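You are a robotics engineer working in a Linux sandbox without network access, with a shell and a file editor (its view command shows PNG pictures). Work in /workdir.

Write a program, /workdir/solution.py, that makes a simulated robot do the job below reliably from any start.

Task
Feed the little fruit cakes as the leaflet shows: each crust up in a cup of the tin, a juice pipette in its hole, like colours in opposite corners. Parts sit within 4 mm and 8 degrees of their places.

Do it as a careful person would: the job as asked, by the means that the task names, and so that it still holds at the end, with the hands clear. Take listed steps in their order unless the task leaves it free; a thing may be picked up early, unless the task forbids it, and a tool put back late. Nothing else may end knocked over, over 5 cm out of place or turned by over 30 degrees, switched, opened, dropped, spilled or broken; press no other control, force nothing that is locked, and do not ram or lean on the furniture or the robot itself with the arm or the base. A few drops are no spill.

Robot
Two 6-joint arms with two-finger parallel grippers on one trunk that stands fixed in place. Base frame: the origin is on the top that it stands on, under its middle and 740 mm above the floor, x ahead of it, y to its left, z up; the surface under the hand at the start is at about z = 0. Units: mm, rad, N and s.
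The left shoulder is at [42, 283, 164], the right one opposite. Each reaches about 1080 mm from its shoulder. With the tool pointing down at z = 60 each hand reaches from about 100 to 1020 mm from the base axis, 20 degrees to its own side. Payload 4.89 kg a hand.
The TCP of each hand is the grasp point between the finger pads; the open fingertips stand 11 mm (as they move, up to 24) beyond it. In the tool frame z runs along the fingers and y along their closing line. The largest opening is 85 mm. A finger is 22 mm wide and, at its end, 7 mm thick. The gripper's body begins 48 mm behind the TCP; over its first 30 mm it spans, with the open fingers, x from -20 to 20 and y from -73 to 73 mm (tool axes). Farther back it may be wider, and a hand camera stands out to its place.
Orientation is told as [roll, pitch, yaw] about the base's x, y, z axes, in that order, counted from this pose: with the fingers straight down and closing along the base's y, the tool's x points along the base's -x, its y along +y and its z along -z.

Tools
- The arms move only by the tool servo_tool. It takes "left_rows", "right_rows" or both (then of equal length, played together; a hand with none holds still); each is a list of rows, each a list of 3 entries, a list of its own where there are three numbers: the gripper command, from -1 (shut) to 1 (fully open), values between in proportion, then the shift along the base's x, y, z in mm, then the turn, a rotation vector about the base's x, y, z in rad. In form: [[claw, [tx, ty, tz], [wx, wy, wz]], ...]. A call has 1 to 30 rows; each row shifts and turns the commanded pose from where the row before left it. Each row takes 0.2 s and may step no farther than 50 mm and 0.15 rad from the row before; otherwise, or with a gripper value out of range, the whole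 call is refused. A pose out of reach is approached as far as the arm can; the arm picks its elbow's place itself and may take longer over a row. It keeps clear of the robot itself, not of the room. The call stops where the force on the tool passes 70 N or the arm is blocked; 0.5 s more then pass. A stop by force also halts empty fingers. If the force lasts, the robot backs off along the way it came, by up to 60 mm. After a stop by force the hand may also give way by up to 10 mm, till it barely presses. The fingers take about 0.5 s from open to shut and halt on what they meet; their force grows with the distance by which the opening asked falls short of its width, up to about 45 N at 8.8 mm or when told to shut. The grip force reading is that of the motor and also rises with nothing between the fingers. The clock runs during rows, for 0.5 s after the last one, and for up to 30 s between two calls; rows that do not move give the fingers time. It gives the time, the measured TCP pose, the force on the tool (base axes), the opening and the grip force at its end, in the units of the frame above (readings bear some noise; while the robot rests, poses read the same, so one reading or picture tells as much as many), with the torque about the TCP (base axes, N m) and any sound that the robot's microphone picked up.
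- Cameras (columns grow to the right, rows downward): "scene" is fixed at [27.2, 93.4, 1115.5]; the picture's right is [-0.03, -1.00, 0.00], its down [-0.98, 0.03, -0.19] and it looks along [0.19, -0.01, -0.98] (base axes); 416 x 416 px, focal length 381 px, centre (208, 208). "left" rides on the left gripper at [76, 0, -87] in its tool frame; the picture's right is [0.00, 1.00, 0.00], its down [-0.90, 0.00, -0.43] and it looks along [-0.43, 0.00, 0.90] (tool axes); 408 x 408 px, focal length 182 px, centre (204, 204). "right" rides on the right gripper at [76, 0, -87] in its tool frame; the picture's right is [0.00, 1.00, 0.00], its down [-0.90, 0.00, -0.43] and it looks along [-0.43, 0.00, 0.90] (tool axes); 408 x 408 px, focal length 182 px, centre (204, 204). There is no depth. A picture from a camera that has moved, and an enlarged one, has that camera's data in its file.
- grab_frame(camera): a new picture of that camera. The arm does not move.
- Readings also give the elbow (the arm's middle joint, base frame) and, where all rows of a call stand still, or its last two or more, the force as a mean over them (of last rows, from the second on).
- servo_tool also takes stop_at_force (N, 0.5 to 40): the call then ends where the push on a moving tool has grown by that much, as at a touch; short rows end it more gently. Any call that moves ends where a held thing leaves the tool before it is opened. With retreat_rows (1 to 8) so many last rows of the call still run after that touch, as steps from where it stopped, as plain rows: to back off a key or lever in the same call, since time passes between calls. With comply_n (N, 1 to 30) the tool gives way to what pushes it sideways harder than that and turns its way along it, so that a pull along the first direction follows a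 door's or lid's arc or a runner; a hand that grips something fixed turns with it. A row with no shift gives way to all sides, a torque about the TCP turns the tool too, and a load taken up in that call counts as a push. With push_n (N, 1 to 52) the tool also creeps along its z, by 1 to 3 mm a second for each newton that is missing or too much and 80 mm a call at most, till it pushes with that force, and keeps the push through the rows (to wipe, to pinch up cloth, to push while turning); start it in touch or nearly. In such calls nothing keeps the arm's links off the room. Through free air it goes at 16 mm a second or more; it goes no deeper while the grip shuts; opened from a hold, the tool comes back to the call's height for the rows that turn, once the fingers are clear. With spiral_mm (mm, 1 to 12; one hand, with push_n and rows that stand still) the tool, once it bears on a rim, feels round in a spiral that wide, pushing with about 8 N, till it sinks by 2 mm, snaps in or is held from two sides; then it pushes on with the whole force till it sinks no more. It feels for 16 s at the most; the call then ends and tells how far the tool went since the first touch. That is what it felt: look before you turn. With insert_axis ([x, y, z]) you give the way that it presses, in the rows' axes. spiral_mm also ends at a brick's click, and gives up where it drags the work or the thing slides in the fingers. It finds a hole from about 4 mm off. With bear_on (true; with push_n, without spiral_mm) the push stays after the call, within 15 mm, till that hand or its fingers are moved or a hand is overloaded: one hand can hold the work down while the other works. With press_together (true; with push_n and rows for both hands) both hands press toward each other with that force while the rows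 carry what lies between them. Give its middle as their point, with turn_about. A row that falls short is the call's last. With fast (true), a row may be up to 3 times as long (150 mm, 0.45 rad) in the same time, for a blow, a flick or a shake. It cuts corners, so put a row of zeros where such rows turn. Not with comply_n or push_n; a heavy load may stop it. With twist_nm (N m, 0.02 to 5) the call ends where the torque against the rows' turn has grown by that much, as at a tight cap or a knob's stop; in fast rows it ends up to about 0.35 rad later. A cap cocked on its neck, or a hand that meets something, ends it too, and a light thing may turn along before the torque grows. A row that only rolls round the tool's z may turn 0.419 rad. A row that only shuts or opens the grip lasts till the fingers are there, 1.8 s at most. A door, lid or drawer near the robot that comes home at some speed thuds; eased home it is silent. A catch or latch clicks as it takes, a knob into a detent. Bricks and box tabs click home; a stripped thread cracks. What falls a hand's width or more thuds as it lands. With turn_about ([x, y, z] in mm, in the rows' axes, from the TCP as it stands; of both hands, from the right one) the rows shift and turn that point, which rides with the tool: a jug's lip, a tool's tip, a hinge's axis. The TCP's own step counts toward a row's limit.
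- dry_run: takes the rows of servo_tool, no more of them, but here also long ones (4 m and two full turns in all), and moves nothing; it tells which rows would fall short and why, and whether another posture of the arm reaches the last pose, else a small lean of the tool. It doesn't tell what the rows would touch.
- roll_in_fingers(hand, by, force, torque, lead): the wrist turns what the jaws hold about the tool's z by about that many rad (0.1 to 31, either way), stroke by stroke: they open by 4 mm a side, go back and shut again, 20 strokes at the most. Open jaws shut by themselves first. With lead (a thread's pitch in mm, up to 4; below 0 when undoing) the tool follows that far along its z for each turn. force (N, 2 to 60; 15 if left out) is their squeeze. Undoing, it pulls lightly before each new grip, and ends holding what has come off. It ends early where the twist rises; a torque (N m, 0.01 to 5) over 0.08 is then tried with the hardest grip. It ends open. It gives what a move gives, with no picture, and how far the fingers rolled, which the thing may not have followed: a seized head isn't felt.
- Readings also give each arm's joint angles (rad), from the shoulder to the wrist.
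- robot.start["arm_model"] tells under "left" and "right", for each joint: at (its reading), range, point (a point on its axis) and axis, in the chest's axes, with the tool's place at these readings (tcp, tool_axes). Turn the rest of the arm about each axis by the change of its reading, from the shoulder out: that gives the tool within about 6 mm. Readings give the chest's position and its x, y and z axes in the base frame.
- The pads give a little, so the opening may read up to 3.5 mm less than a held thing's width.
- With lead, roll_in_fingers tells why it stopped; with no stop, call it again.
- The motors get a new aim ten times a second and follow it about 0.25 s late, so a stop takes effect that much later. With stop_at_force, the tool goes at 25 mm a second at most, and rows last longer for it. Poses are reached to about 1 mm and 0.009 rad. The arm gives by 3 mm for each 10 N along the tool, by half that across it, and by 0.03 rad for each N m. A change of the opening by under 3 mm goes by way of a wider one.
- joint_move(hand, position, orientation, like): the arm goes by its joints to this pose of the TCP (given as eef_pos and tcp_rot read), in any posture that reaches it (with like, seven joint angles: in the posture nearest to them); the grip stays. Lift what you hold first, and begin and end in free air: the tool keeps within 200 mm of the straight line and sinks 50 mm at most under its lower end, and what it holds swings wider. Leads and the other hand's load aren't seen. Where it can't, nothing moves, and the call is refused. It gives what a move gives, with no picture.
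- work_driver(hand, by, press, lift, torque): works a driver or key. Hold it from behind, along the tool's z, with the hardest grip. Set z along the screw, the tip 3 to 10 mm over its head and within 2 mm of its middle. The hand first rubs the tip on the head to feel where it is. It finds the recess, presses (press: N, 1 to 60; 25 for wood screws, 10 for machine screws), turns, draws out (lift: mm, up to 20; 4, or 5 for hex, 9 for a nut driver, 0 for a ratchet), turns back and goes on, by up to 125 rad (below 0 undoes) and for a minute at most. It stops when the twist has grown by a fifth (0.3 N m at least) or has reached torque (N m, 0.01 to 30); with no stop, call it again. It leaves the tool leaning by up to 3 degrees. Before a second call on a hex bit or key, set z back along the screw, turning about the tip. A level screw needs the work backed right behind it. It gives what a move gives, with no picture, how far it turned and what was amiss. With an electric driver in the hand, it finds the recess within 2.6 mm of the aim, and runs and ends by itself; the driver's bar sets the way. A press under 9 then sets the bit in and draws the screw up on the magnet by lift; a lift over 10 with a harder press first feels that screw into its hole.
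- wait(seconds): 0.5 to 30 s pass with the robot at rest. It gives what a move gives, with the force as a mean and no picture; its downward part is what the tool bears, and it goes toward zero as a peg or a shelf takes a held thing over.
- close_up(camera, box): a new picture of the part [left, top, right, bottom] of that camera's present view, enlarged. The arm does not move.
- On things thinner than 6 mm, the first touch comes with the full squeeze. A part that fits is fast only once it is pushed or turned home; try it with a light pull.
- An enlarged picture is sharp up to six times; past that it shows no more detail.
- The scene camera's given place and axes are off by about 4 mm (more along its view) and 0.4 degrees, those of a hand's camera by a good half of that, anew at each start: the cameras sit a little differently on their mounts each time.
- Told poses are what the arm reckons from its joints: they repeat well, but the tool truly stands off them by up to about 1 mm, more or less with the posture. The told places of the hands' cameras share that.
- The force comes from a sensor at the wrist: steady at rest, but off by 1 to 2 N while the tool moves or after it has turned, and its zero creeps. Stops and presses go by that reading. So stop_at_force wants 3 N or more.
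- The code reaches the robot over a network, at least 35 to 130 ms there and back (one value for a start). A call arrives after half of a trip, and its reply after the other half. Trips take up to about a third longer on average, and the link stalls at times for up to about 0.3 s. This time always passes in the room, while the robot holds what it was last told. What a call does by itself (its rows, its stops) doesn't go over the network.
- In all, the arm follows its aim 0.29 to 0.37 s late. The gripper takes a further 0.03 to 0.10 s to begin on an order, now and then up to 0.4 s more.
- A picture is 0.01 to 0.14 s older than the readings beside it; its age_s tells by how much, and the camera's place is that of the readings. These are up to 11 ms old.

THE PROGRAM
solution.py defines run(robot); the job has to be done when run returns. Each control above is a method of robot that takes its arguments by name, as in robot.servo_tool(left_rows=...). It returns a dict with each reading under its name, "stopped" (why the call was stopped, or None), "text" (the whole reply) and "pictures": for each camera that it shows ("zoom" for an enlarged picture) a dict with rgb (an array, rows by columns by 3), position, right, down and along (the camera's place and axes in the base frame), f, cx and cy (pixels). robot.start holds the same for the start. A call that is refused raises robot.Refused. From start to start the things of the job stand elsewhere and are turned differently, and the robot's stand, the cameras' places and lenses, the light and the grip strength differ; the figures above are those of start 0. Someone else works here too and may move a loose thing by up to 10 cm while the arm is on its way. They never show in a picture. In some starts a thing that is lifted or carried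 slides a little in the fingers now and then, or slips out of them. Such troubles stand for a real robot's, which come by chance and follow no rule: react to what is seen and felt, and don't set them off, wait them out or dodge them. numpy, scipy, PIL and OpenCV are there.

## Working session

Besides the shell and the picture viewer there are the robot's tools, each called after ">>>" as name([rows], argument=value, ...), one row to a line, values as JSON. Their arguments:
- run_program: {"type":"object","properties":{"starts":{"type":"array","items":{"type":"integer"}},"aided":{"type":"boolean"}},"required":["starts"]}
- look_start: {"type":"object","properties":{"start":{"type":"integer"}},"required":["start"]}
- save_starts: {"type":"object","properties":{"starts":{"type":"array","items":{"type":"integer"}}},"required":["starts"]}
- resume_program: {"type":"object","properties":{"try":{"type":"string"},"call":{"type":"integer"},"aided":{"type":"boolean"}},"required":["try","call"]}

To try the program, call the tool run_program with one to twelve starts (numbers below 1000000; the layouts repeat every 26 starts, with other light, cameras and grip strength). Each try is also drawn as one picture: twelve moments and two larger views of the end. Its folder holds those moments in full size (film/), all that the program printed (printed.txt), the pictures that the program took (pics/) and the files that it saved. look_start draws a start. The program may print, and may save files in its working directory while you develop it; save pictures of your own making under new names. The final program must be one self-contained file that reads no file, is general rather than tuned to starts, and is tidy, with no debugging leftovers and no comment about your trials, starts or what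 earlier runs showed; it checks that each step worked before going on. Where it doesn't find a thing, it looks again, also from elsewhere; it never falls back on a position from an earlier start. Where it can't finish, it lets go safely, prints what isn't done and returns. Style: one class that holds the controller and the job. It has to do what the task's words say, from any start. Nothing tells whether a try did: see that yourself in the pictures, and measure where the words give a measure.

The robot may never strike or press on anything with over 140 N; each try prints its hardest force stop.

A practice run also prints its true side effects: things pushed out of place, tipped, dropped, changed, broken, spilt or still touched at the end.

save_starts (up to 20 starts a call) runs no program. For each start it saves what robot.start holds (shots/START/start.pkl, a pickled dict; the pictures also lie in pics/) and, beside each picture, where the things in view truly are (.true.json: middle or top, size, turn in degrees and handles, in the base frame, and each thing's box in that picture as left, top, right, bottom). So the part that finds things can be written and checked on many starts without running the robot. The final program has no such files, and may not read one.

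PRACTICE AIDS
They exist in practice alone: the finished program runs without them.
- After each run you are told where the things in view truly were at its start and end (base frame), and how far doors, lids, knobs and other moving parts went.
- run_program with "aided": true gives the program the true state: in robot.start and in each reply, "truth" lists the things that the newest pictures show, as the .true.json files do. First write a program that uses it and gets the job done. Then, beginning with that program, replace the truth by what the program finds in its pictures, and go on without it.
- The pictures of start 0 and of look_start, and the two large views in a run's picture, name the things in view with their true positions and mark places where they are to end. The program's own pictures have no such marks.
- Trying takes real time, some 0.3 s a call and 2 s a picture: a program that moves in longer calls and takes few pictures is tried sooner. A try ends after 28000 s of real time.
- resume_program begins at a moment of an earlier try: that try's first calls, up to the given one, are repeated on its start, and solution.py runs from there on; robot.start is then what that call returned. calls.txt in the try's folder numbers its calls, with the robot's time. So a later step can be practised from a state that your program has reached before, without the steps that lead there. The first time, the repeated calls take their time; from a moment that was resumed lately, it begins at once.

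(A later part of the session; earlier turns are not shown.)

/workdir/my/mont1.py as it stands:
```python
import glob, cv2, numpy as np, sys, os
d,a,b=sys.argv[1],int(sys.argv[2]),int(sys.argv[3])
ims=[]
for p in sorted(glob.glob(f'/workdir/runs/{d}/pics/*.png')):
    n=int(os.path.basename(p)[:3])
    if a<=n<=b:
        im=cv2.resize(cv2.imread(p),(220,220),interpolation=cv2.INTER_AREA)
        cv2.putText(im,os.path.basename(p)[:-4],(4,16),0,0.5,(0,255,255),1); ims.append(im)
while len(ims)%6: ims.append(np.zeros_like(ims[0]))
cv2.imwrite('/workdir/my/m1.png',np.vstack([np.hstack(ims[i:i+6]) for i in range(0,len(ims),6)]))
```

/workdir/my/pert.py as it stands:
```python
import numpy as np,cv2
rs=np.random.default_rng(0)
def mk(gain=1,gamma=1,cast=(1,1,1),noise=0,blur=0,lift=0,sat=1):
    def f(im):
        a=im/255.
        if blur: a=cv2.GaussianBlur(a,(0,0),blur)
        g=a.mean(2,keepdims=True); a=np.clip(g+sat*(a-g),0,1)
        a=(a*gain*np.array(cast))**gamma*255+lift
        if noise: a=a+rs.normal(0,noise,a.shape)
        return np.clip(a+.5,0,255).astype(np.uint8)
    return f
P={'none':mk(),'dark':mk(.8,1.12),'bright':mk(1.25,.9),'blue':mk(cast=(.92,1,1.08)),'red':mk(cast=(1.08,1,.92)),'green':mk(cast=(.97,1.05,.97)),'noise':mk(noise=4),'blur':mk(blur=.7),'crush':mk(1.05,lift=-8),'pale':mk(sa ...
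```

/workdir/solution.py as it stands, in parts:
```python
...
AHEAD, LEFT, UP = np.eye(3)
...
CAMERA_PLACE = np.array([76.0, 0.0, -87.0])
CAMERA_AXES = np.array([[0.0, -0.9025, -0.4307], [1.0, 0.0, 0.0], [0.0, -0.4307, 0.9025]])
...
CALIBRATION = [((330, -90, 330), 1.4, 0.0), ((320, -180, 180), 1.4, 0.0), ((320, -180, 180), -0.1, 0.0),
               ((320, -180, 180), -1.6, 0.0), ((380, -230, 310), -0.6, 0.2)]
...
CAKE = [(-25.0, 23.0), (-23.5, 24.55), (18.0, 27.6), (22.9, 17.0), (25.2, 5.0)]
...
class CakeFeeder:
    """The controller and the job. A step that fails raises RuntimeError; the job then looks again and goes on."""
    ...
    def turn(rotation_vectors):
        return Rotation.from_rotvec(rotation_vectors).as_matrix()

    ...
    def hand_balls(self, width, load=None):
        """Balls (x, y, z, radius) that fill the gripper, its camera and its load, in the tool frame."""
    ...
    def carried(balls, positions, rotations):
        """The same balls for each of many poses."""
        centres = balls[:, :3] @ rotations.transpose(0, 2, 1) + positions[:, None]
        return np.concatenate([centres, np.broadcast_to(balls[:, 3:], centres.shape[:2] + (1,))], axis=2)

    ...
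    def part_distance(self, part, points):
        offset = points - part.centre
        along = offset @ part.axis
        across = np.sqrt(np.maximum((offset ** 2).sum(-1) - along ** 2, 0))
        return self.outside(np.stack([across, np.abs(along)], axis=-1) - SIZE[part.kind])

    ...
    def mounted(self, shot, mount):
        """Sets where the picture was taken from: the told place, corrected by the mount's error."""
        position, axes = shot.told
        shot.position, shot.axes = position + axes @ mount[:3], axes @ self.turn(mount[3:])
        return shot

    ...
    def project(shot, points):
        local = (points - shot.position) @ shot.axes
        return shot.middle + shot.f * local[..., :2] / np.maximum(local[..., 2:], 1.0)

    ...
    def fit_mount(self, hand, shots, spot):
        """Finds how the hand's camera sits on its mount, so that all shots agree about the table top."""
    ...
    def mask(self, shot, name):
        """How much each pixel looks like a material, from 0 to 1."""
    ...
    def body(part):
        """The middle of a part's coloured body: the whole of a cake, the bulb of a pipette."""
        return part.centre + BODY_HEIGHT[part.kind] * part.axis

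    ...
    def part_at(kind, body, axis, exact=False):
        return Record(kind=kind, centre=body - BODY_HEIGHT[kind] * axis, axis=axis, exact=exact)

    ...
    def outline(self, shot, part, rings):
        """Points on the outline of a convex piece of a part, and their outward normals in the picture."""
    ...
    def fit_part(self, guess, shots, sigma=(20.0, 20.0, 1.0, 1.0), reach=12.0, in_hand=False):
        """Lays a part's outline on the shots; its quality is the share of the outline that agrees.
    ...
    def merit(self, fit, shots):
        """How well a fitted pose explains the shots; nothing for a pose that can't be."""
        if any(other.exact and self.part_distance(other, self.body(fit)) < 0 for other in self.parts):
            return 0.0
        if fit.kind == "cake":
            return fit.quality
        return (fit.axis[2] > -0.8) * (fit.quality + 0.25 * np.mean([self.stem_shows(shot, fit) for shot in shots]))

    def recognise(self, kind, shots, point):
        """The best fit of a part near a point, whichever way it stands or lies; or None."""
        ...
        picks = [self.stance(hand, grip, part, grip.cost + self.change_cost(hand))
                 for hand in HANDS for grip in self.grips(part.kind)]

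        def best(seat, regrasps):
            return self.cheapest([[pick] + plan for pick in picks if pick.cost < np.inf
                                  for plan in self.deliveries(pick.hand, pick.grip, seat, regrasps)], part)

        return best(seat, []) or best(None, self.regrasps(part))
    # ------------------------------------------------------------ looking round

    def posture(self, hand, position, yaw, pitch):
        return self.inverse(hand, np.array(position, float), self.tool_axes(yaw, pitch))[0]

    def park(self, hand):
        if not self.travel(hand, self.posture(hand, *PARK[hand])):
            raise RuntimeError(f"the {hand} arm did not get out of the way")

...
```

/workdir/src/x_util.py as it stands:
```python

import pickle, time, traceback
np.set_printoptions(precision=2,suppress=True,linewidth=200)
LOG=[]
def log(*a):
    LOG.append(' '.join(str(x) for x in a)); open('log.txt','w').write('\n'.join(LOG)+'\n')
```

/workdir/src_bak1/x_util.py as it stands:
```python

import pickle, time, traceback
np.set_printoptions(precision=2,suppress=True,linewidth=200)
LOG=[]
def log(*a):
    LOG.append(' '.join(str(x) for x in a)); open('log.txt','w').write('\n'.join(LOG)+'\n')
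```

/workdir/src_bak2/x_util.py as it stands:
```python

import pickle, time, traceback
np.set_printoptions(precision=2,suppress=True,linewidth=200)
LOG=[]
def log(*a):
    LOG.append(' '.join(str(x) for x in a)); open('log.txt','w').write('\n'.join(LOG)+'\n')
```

View /workdir/my/m1.png

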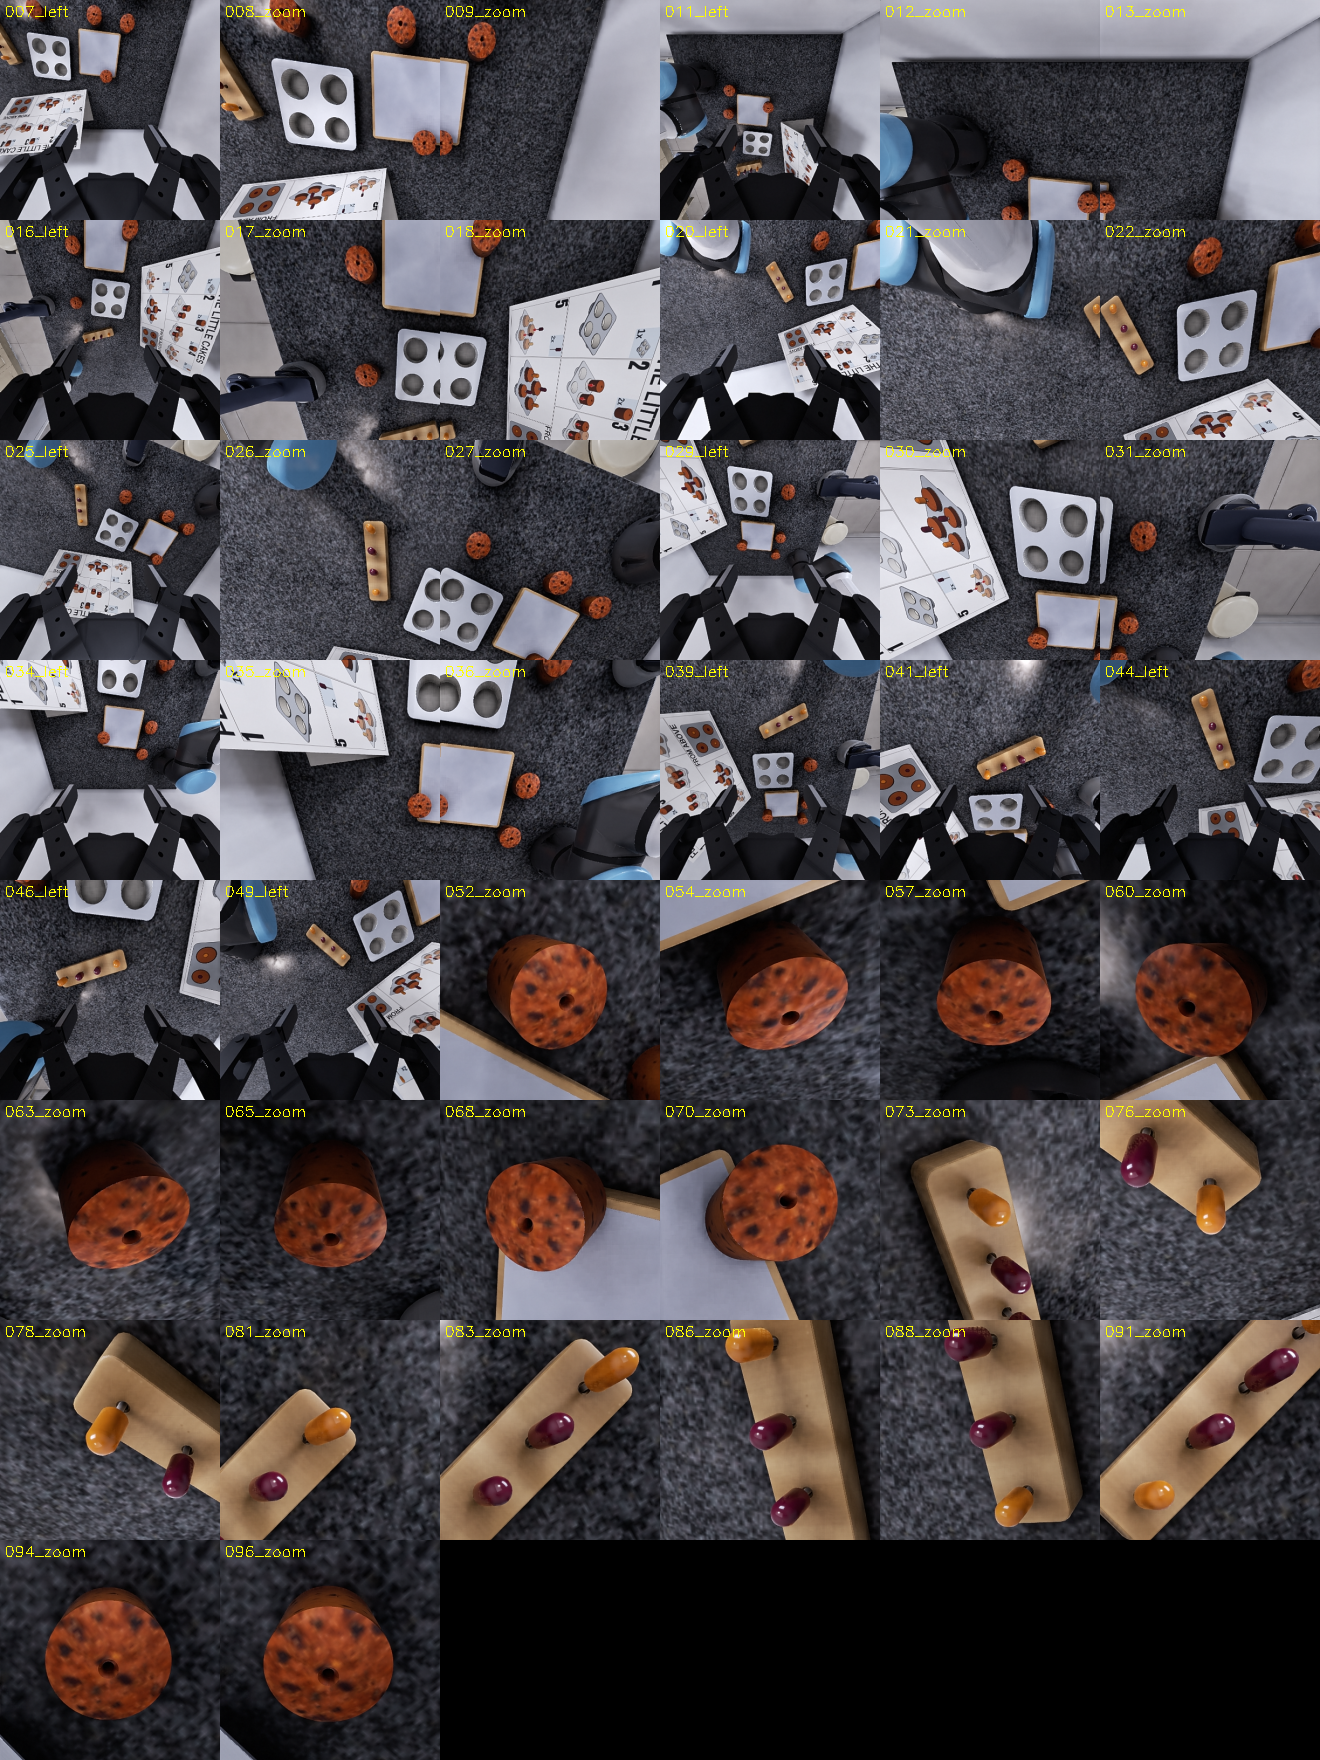

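```bash
cd /workdir; sed -n 225,313p runs/041_start78007/calls.txt | grep -v servo | tr '\n' ';'; python my/mont1.py 041_start78007 194 360
```

```text
225 358.8 s close_up;230 369.2 s dry_run;231 369.3 s close_up;233 371.1 s close_up;235 372.8 s close_up;240 382.6 s close_up;242 385.7 s dry_run;243 385.8 s close_up;245 387.8 s close_up;250 397.7 s dry_run;251 397.8 s close_up;253 399.7 s close_up;256 402.9 s close_up;262 414.8 s close_up;264 417.4 s close_up;266 420.1 s close_up;268 422.8 s close_up;270 426.1 s close_up;272 430.7 s close_up;274 436.0 s close_up;278 446.3 s grab_frame;279 446.4 s close_up;280 446.5 s close_up;282 450.3 s grab_frame;283 450.4 s close_up;284 450.4 s close_up;286 454.3 s grab_frame;287 454.4 s close_up;288 454.4 s close_up;290 457.9 s grab_frame;291 457.9 s close_up;292 458.0 s close_up;294 460.6 s grab_frame;295 460.7 s close_up;296 460.8 s close_up;298 464.2 s grab_frame;299 464.3 s close_up;300 464.4 s close_up;302 467.4 s grab_frame;303 467.5 s close_up;304 467.6 s close_up;306 474.3 s close_up;308 477.7 s close_up;310 484.8 s close_up;312 489.7 s close_up;
```

View /workdir/my/m1.png

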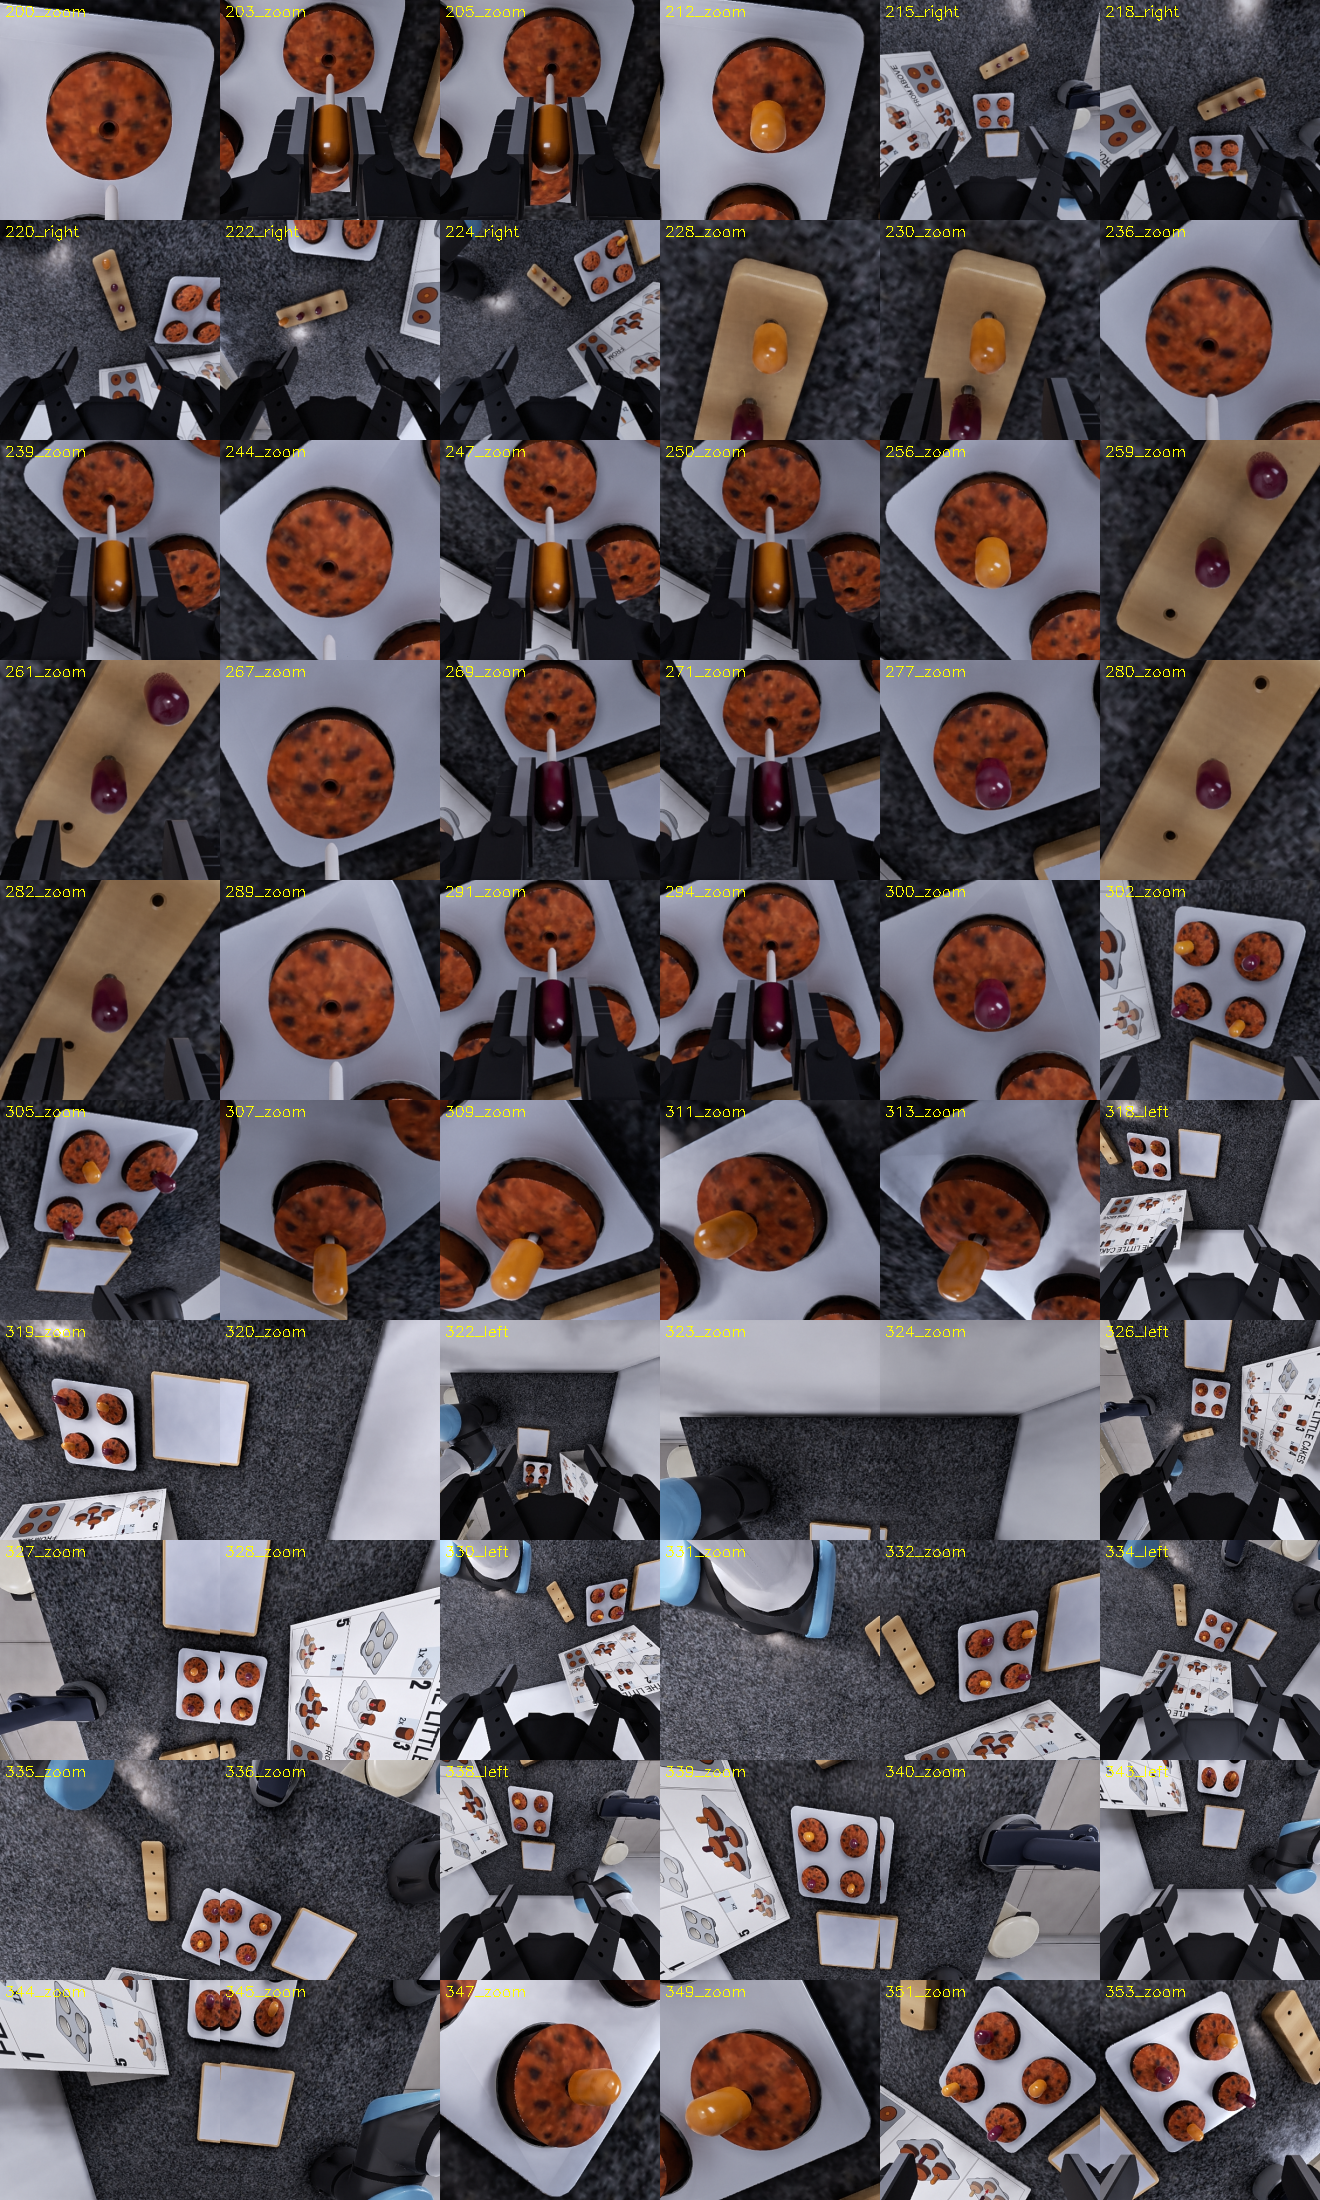

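```bash
cd /workdir; cat runs/041_start78007/pics/307_zoom.json; echo; cat runs/041_start78007/pics/215_right.json; echo; sed -n 1,60p my/t21.py
```

```text
{"position": [364.4, -36.3, 189.6], "right": [-0.8677, -0.4972, 0.0014], "down": [-0.3302, 0.5786, 0.7458], "along": [-0.3716, 0.6466, -0.6662], "f": 740.9, "cx": 195.8, "cy": 310.1, "age_s": 0.052}
{"position": [316.7, -164.1, 417.8], "right": [-0.9851, 0.1719, -0.0003], "down": [0.1548, 0.8878, 0.4335], "along": [0.0748, 0.427, -0.9012], "f": 181.6, "cx": 204.0, "cy": 204.0, "age_s": 0.043}
import os; os.environ['OMP_NUM_THREADS']='1'; os.environ['OPENBLAS_NUM_THREADS']='1'
from u import *
from pert import P
import sys,copy
from multiprocessing import Pool
cv2.setNumThreads(1)
load_src(globals()); G=globals(); D=pickle.load(open('S.pkl','rb'))
def job(a):
    run,pn=a; sw,cal,w=copy.deepcopy(D[run]); W=pickle.loads(w); c=world(sw[0],G); c.white={}
    for s in sw+cal: s.rgb=P[pn](dec(s).rgb); s.masks={}
    wide=sw[::3]; det=[s for i,s in enumerate(sw) if i%3]; bad=[]; sc=[]
    bm=c.best_match; c.best_match=lambda *a:(lambda r:(sc.append(r[2]),r)[1])(bm(*a))
    fb=c.fit_box; q=[]; c.fit_box=lambda *a:(lambda r:(q.append(r),r)[1])(fb(*a))
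    try:
        c.find_walls(wide); c.find_leaflet(wide)
        if not c.fit_mount('left',cal,np.array(CALIBRATION[1][0],float)): bad.append('mount')
        for s in sw: c.mounted(s,c.mount['left'])
        if abs(c.walls.back-W[0].back)>13 or abs(c.walls.left-W[0].left)>13: bad.append('walls%+d%+d'%(c.walls.back-W[0].back,c.walls.left-W[0].left))
        for n in BOX_SIZE:
            if not c.find_box(n,wide): bad.append('no '+n)
        for n in c.boxes:
            if n in W[1] and c.box_shift(W[1][n],c.boxes[n])>(10 if n=='leaflet' else 1.5): bad.append('%s %.1f'%(n,c.box_shift(W[1][n],c.boxes[n])))
        for k in COUNT:
            mis=[]; true=[p for p in W[2] if p.kind==k]
            while true and len(mis)<3:
                sp=c.find_part(k,det,mis)
                if sp is None: break
                t=min(true,key=lambda p:np.linalg.norm(c.body(p)-sp))
                if np.linalg.norm((c.body(t)-sp)[:2])<30: c.parts.append(t); true=[p for p in true if p is not t]
                else: mis.append(c.part_at(k,sp,UP))
            if true or mis: bad.append('%s miss%d false%d'%(k,len(true),len(mis)))
    except Exception as e: bad.append(repr(e))
    return run,pn,bad,sc,q
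runs=list(D)[::int(sys.argv[1])]
for pn in sys.argv[2:]:
    R=Pool(2).map(job,[(r,pn) for r in runs])
    print('==',pn,len(R),'min scores',np.min([r[3] for r in R if len(r[3])==4],0),'min fit',np.min([r[4] for r in R if len(r[4])==3],0),flush=True)
    for r in R:
        if r[2]: print('  ',r[0],r[2],flush=True)
```

```bash
cd /workdir; cat > my/t22.py <<'E'
import sys, json, cv2, numpy as np
sys.path.insert(0,'/workdir')
import solution as S
from solution import *
d='/workdir/runs/041_start78007/pics/'
class R: start={}; Refused=KeyError
c=CakeFeeder(R); c.boxes={}
def shot(n,cam):
    p=json.load(open(d+n+'.json')); rgb=cv2.imread(d+n+'.png')[...,::-1].copy()
    ax=Rotation.from_matrix(np.column_stack([p[k] for k in ('right','down','along')])).as_matrix()
    s=Record(camera=cam,rgb=rgb,f=p['f'],masks={},middle=np.array([p['cx'],p['cy']])-.5,told=(np.array(p['position']),ax),robot=c.trunk_balls)
    if not n.endswith('zoom'):
        rot=ax@CAMERA_AXES.T; pos=s.told[0]-rot@CAMERA_PLACE
        s.robot=np.vstack([c.trunk_balls,c.carried(c.hand_balls(85.),pos[None],rot[None])[0]])
    return c.mounted(s,c.mount[cam])
for cam,ns in (('left',[39,41,44,46,49]),('right',[215,218,220,222,224])):
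    if cam=='left': c.mask(shot('007_left',cam),'white')
    print(cam,c.fit_mount(cam,[shot('%03d_%s'%(n,cam),cam) for n in ns],np.array(CALIBRATION[1][0],float)),c.mount[cam].round(4),c.white[cam])
c.boxes['tin']=Record(centre=np.array([336,32,13.5]),axes=c.turn(np.radians(-7)*UP),half=np.array([86,86,13.5]),margin=.5)
cake=c.part_at('cake',np.array([298.,78,27]),UP)
c.parts=[c.part_at('apple',np.array([298.,78,72]),UP,True)]
ims=[]
for cam,ns in (('right',[307,309,311,313]),('left',[347,349])):
    ss=[shot('%d_zoom'%n,cam) for n in ns]
    for a in range(len(ss)-1):
        f=c.recognise('cake',ss[a:a+2],cake.centre); g=c.fit_part(cake,ss[a:a+2],sigma=(4,4,.03,.03),reach=5.)
        print(cam,ns[a:a+2],f and (f.centre.round(1),f.axis.round(2),round(f.quality,2)),'| from known',g.centre.round(1),round(g.quality,2))
    for s in ss:
        m=(c.mask(s,'cake')*255).astype(np.uint8); im=s.rgb[...,::-1].copy()
        for p in c.project(s,c.outline(s,g,CAKE)[0]): cv2.circle(im,tuple(int(v) for v in p),1,(0,255,0),-1)
        ims.append(cv2.resize(np.vstack([im,np.dstack([m]*3)]),(250,500),interpolation=cv2.INTER_AREA))
cv2.imwrite('/workdir/my/m2.png',np.hstack(ims))
E
python my/t22.py
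```

```text
left True [-3.8550e-01  6.0500e-02 -3.4633e+00 -1.0000e-03 -2.6000e-03 -7.0000e-04] [182. 182. 195.]
right True [-5.7380e-01 -1.6403e+00 -2.6408e+00  3.0000e-04 -5.4000e-03 -3.9000e-03] [167. 169. 185.]
right [307, 309] (array([320. ,  49.8,  99.6]), array([0.34, 0.19, 0.92]), np.float64(0.31)) | from known [297.7  78.5  26.7] 0.86
right [309, 311] (array([312.3,  46.4, 103.9]), array([-0.81, -0.43, -0.39]), np.float64(0.41)) | from known [298.1  78.5  26.2] 0.83
right [311, 313] None | from known [298.1  78.7  26.6] 0.82
left [347, 349] None | from known [297.9  78.4  26.3] 0.82
```

View /workdir/my/m2.png

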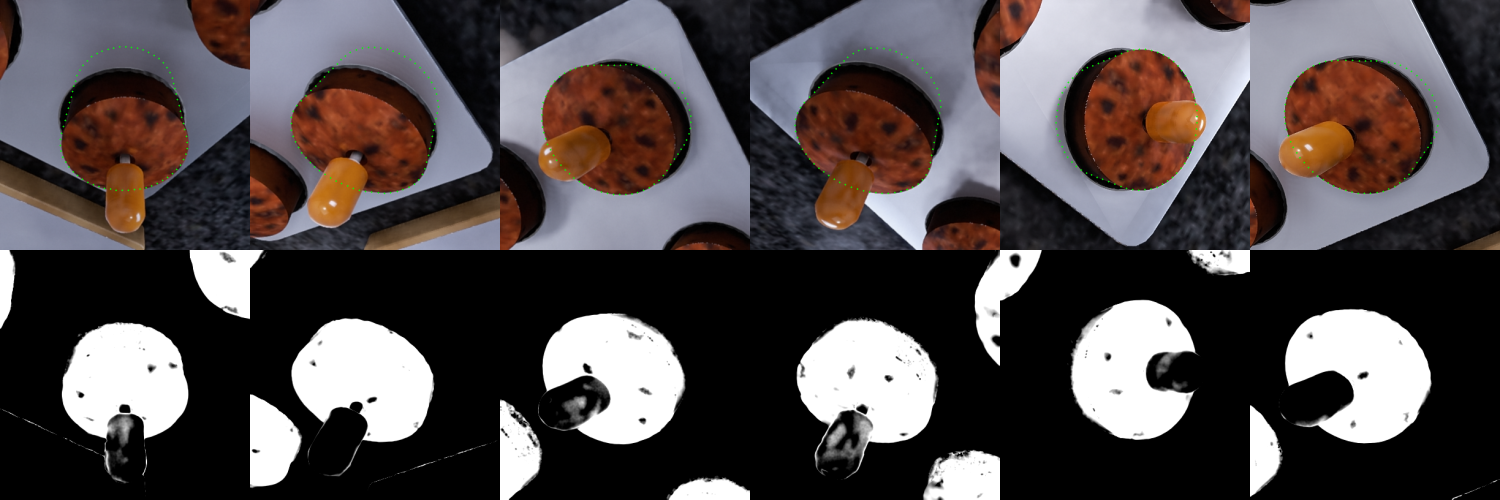

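```bash
cd /workdir; ls src; cat my/build.sh; python - <<'E'
import glob
old='''        if any(other.exact and self.part_distance(other, self.body(fit)) < 0 for other in self.parts):
            return 0.0
'''
new='''        # A pipette's stem may pass through the middle of a cake; no other parts can overlap.
        solid = [other for other in self.parts if other.exact and (other.kind == "cake" or fit.kind != "cake")]
        if any(self.part_distance(other, self.body(fit)) < 0 for other in solid):
            return 0.0
'''
for f in sorted(glob.glob('src/*.py')):
    s=open(f).read()
    if old in s: s=s.replace(old,new); print('merit',f)
    if s.startswith('    # ---') and 'looking round' in s.splitlines()[0]: s='\n'+s; print('blank',f)
    open(f,'w').write(s)
E
bash my/build.sh final; diff my/final_v2.py solution.py; python my/t22.py; awk 'length>120' solution.py | wc -l; grep -n -B1 "# -----" solution.py | grep -v "# ---" | grep -v "^--" | grep -v -- "-$"
```

```text
00_head.py
10_geom.py
20_motion.py
30_camera.py
35_calib.py
40_vision.py
50_plan.py
60_job.py
90_run.py
h1.py
h2.py
h3.py
x1.py
x2.py
x3.py
x4.py
x_dbg.py
x_util.py
cd /workdir/src
if [ "$1" = final ]; then cat [0-9]*.py > ../solution.py; else cat [0-8]*.py x_util.py x_dbg.py $1 > ../solution.py; fi
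python3 -m py_compile ../solution.py
merit src/40_vision.py
blank src/60_job.py
872c872,874
<         if any(other.exact and self.part_distance(other, self.body(fit)) < 0 for other in self.parts):
---
>         # A pipette's stem may pass through the middle of a cake; no other parts can overlap.
>         solid = [other for other in self.parts if other.exact and (other.kind == "cake" or fit.kind != "cake")]
>         if any(self.part_distance(other, self.body(fit)) < 0 for other in solid):
1084a1087
> 
left True [-3.8550e-01  6.0500e-02 -3.4633e+00 -1.0000e-03 -2.6000e-03 -7.0000e-04] [182. 182. 195.]
right True [-5.7380e-01 -1.6403e+00 -2.6408e+00  3.0000e-04 -5.4000e-03 -3.9000e-03] [167. 169. 185.]
right [307, 309] (array([297.7,  78.5,  26.7]), array([ 0.01, -0.  ,  1.  ]), np.float64(0.88)) | from known [297.7  78.5  26.7] 0.86
right [309, 311] (array([298.1,  78.5,  26.2]), array([-0.  ,  0.01,  1.  ]), np.float64(0.82)) | from known [298.1  78.5  26.2] 0.83
right [311, 313] (array([298. ,  78.6,  26.4]), array([0.02, 0.  , 1.  ]), np.float64(0.83)) | from known [298.1  78.7  26.6] 0.82
left [347, 349] (array([297.9,  78.4,  26.3]), array([-0.,  0.,  1.]), np.float64(0.82)) | from known [297.9  78.4  26.3] 0.82
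0
```

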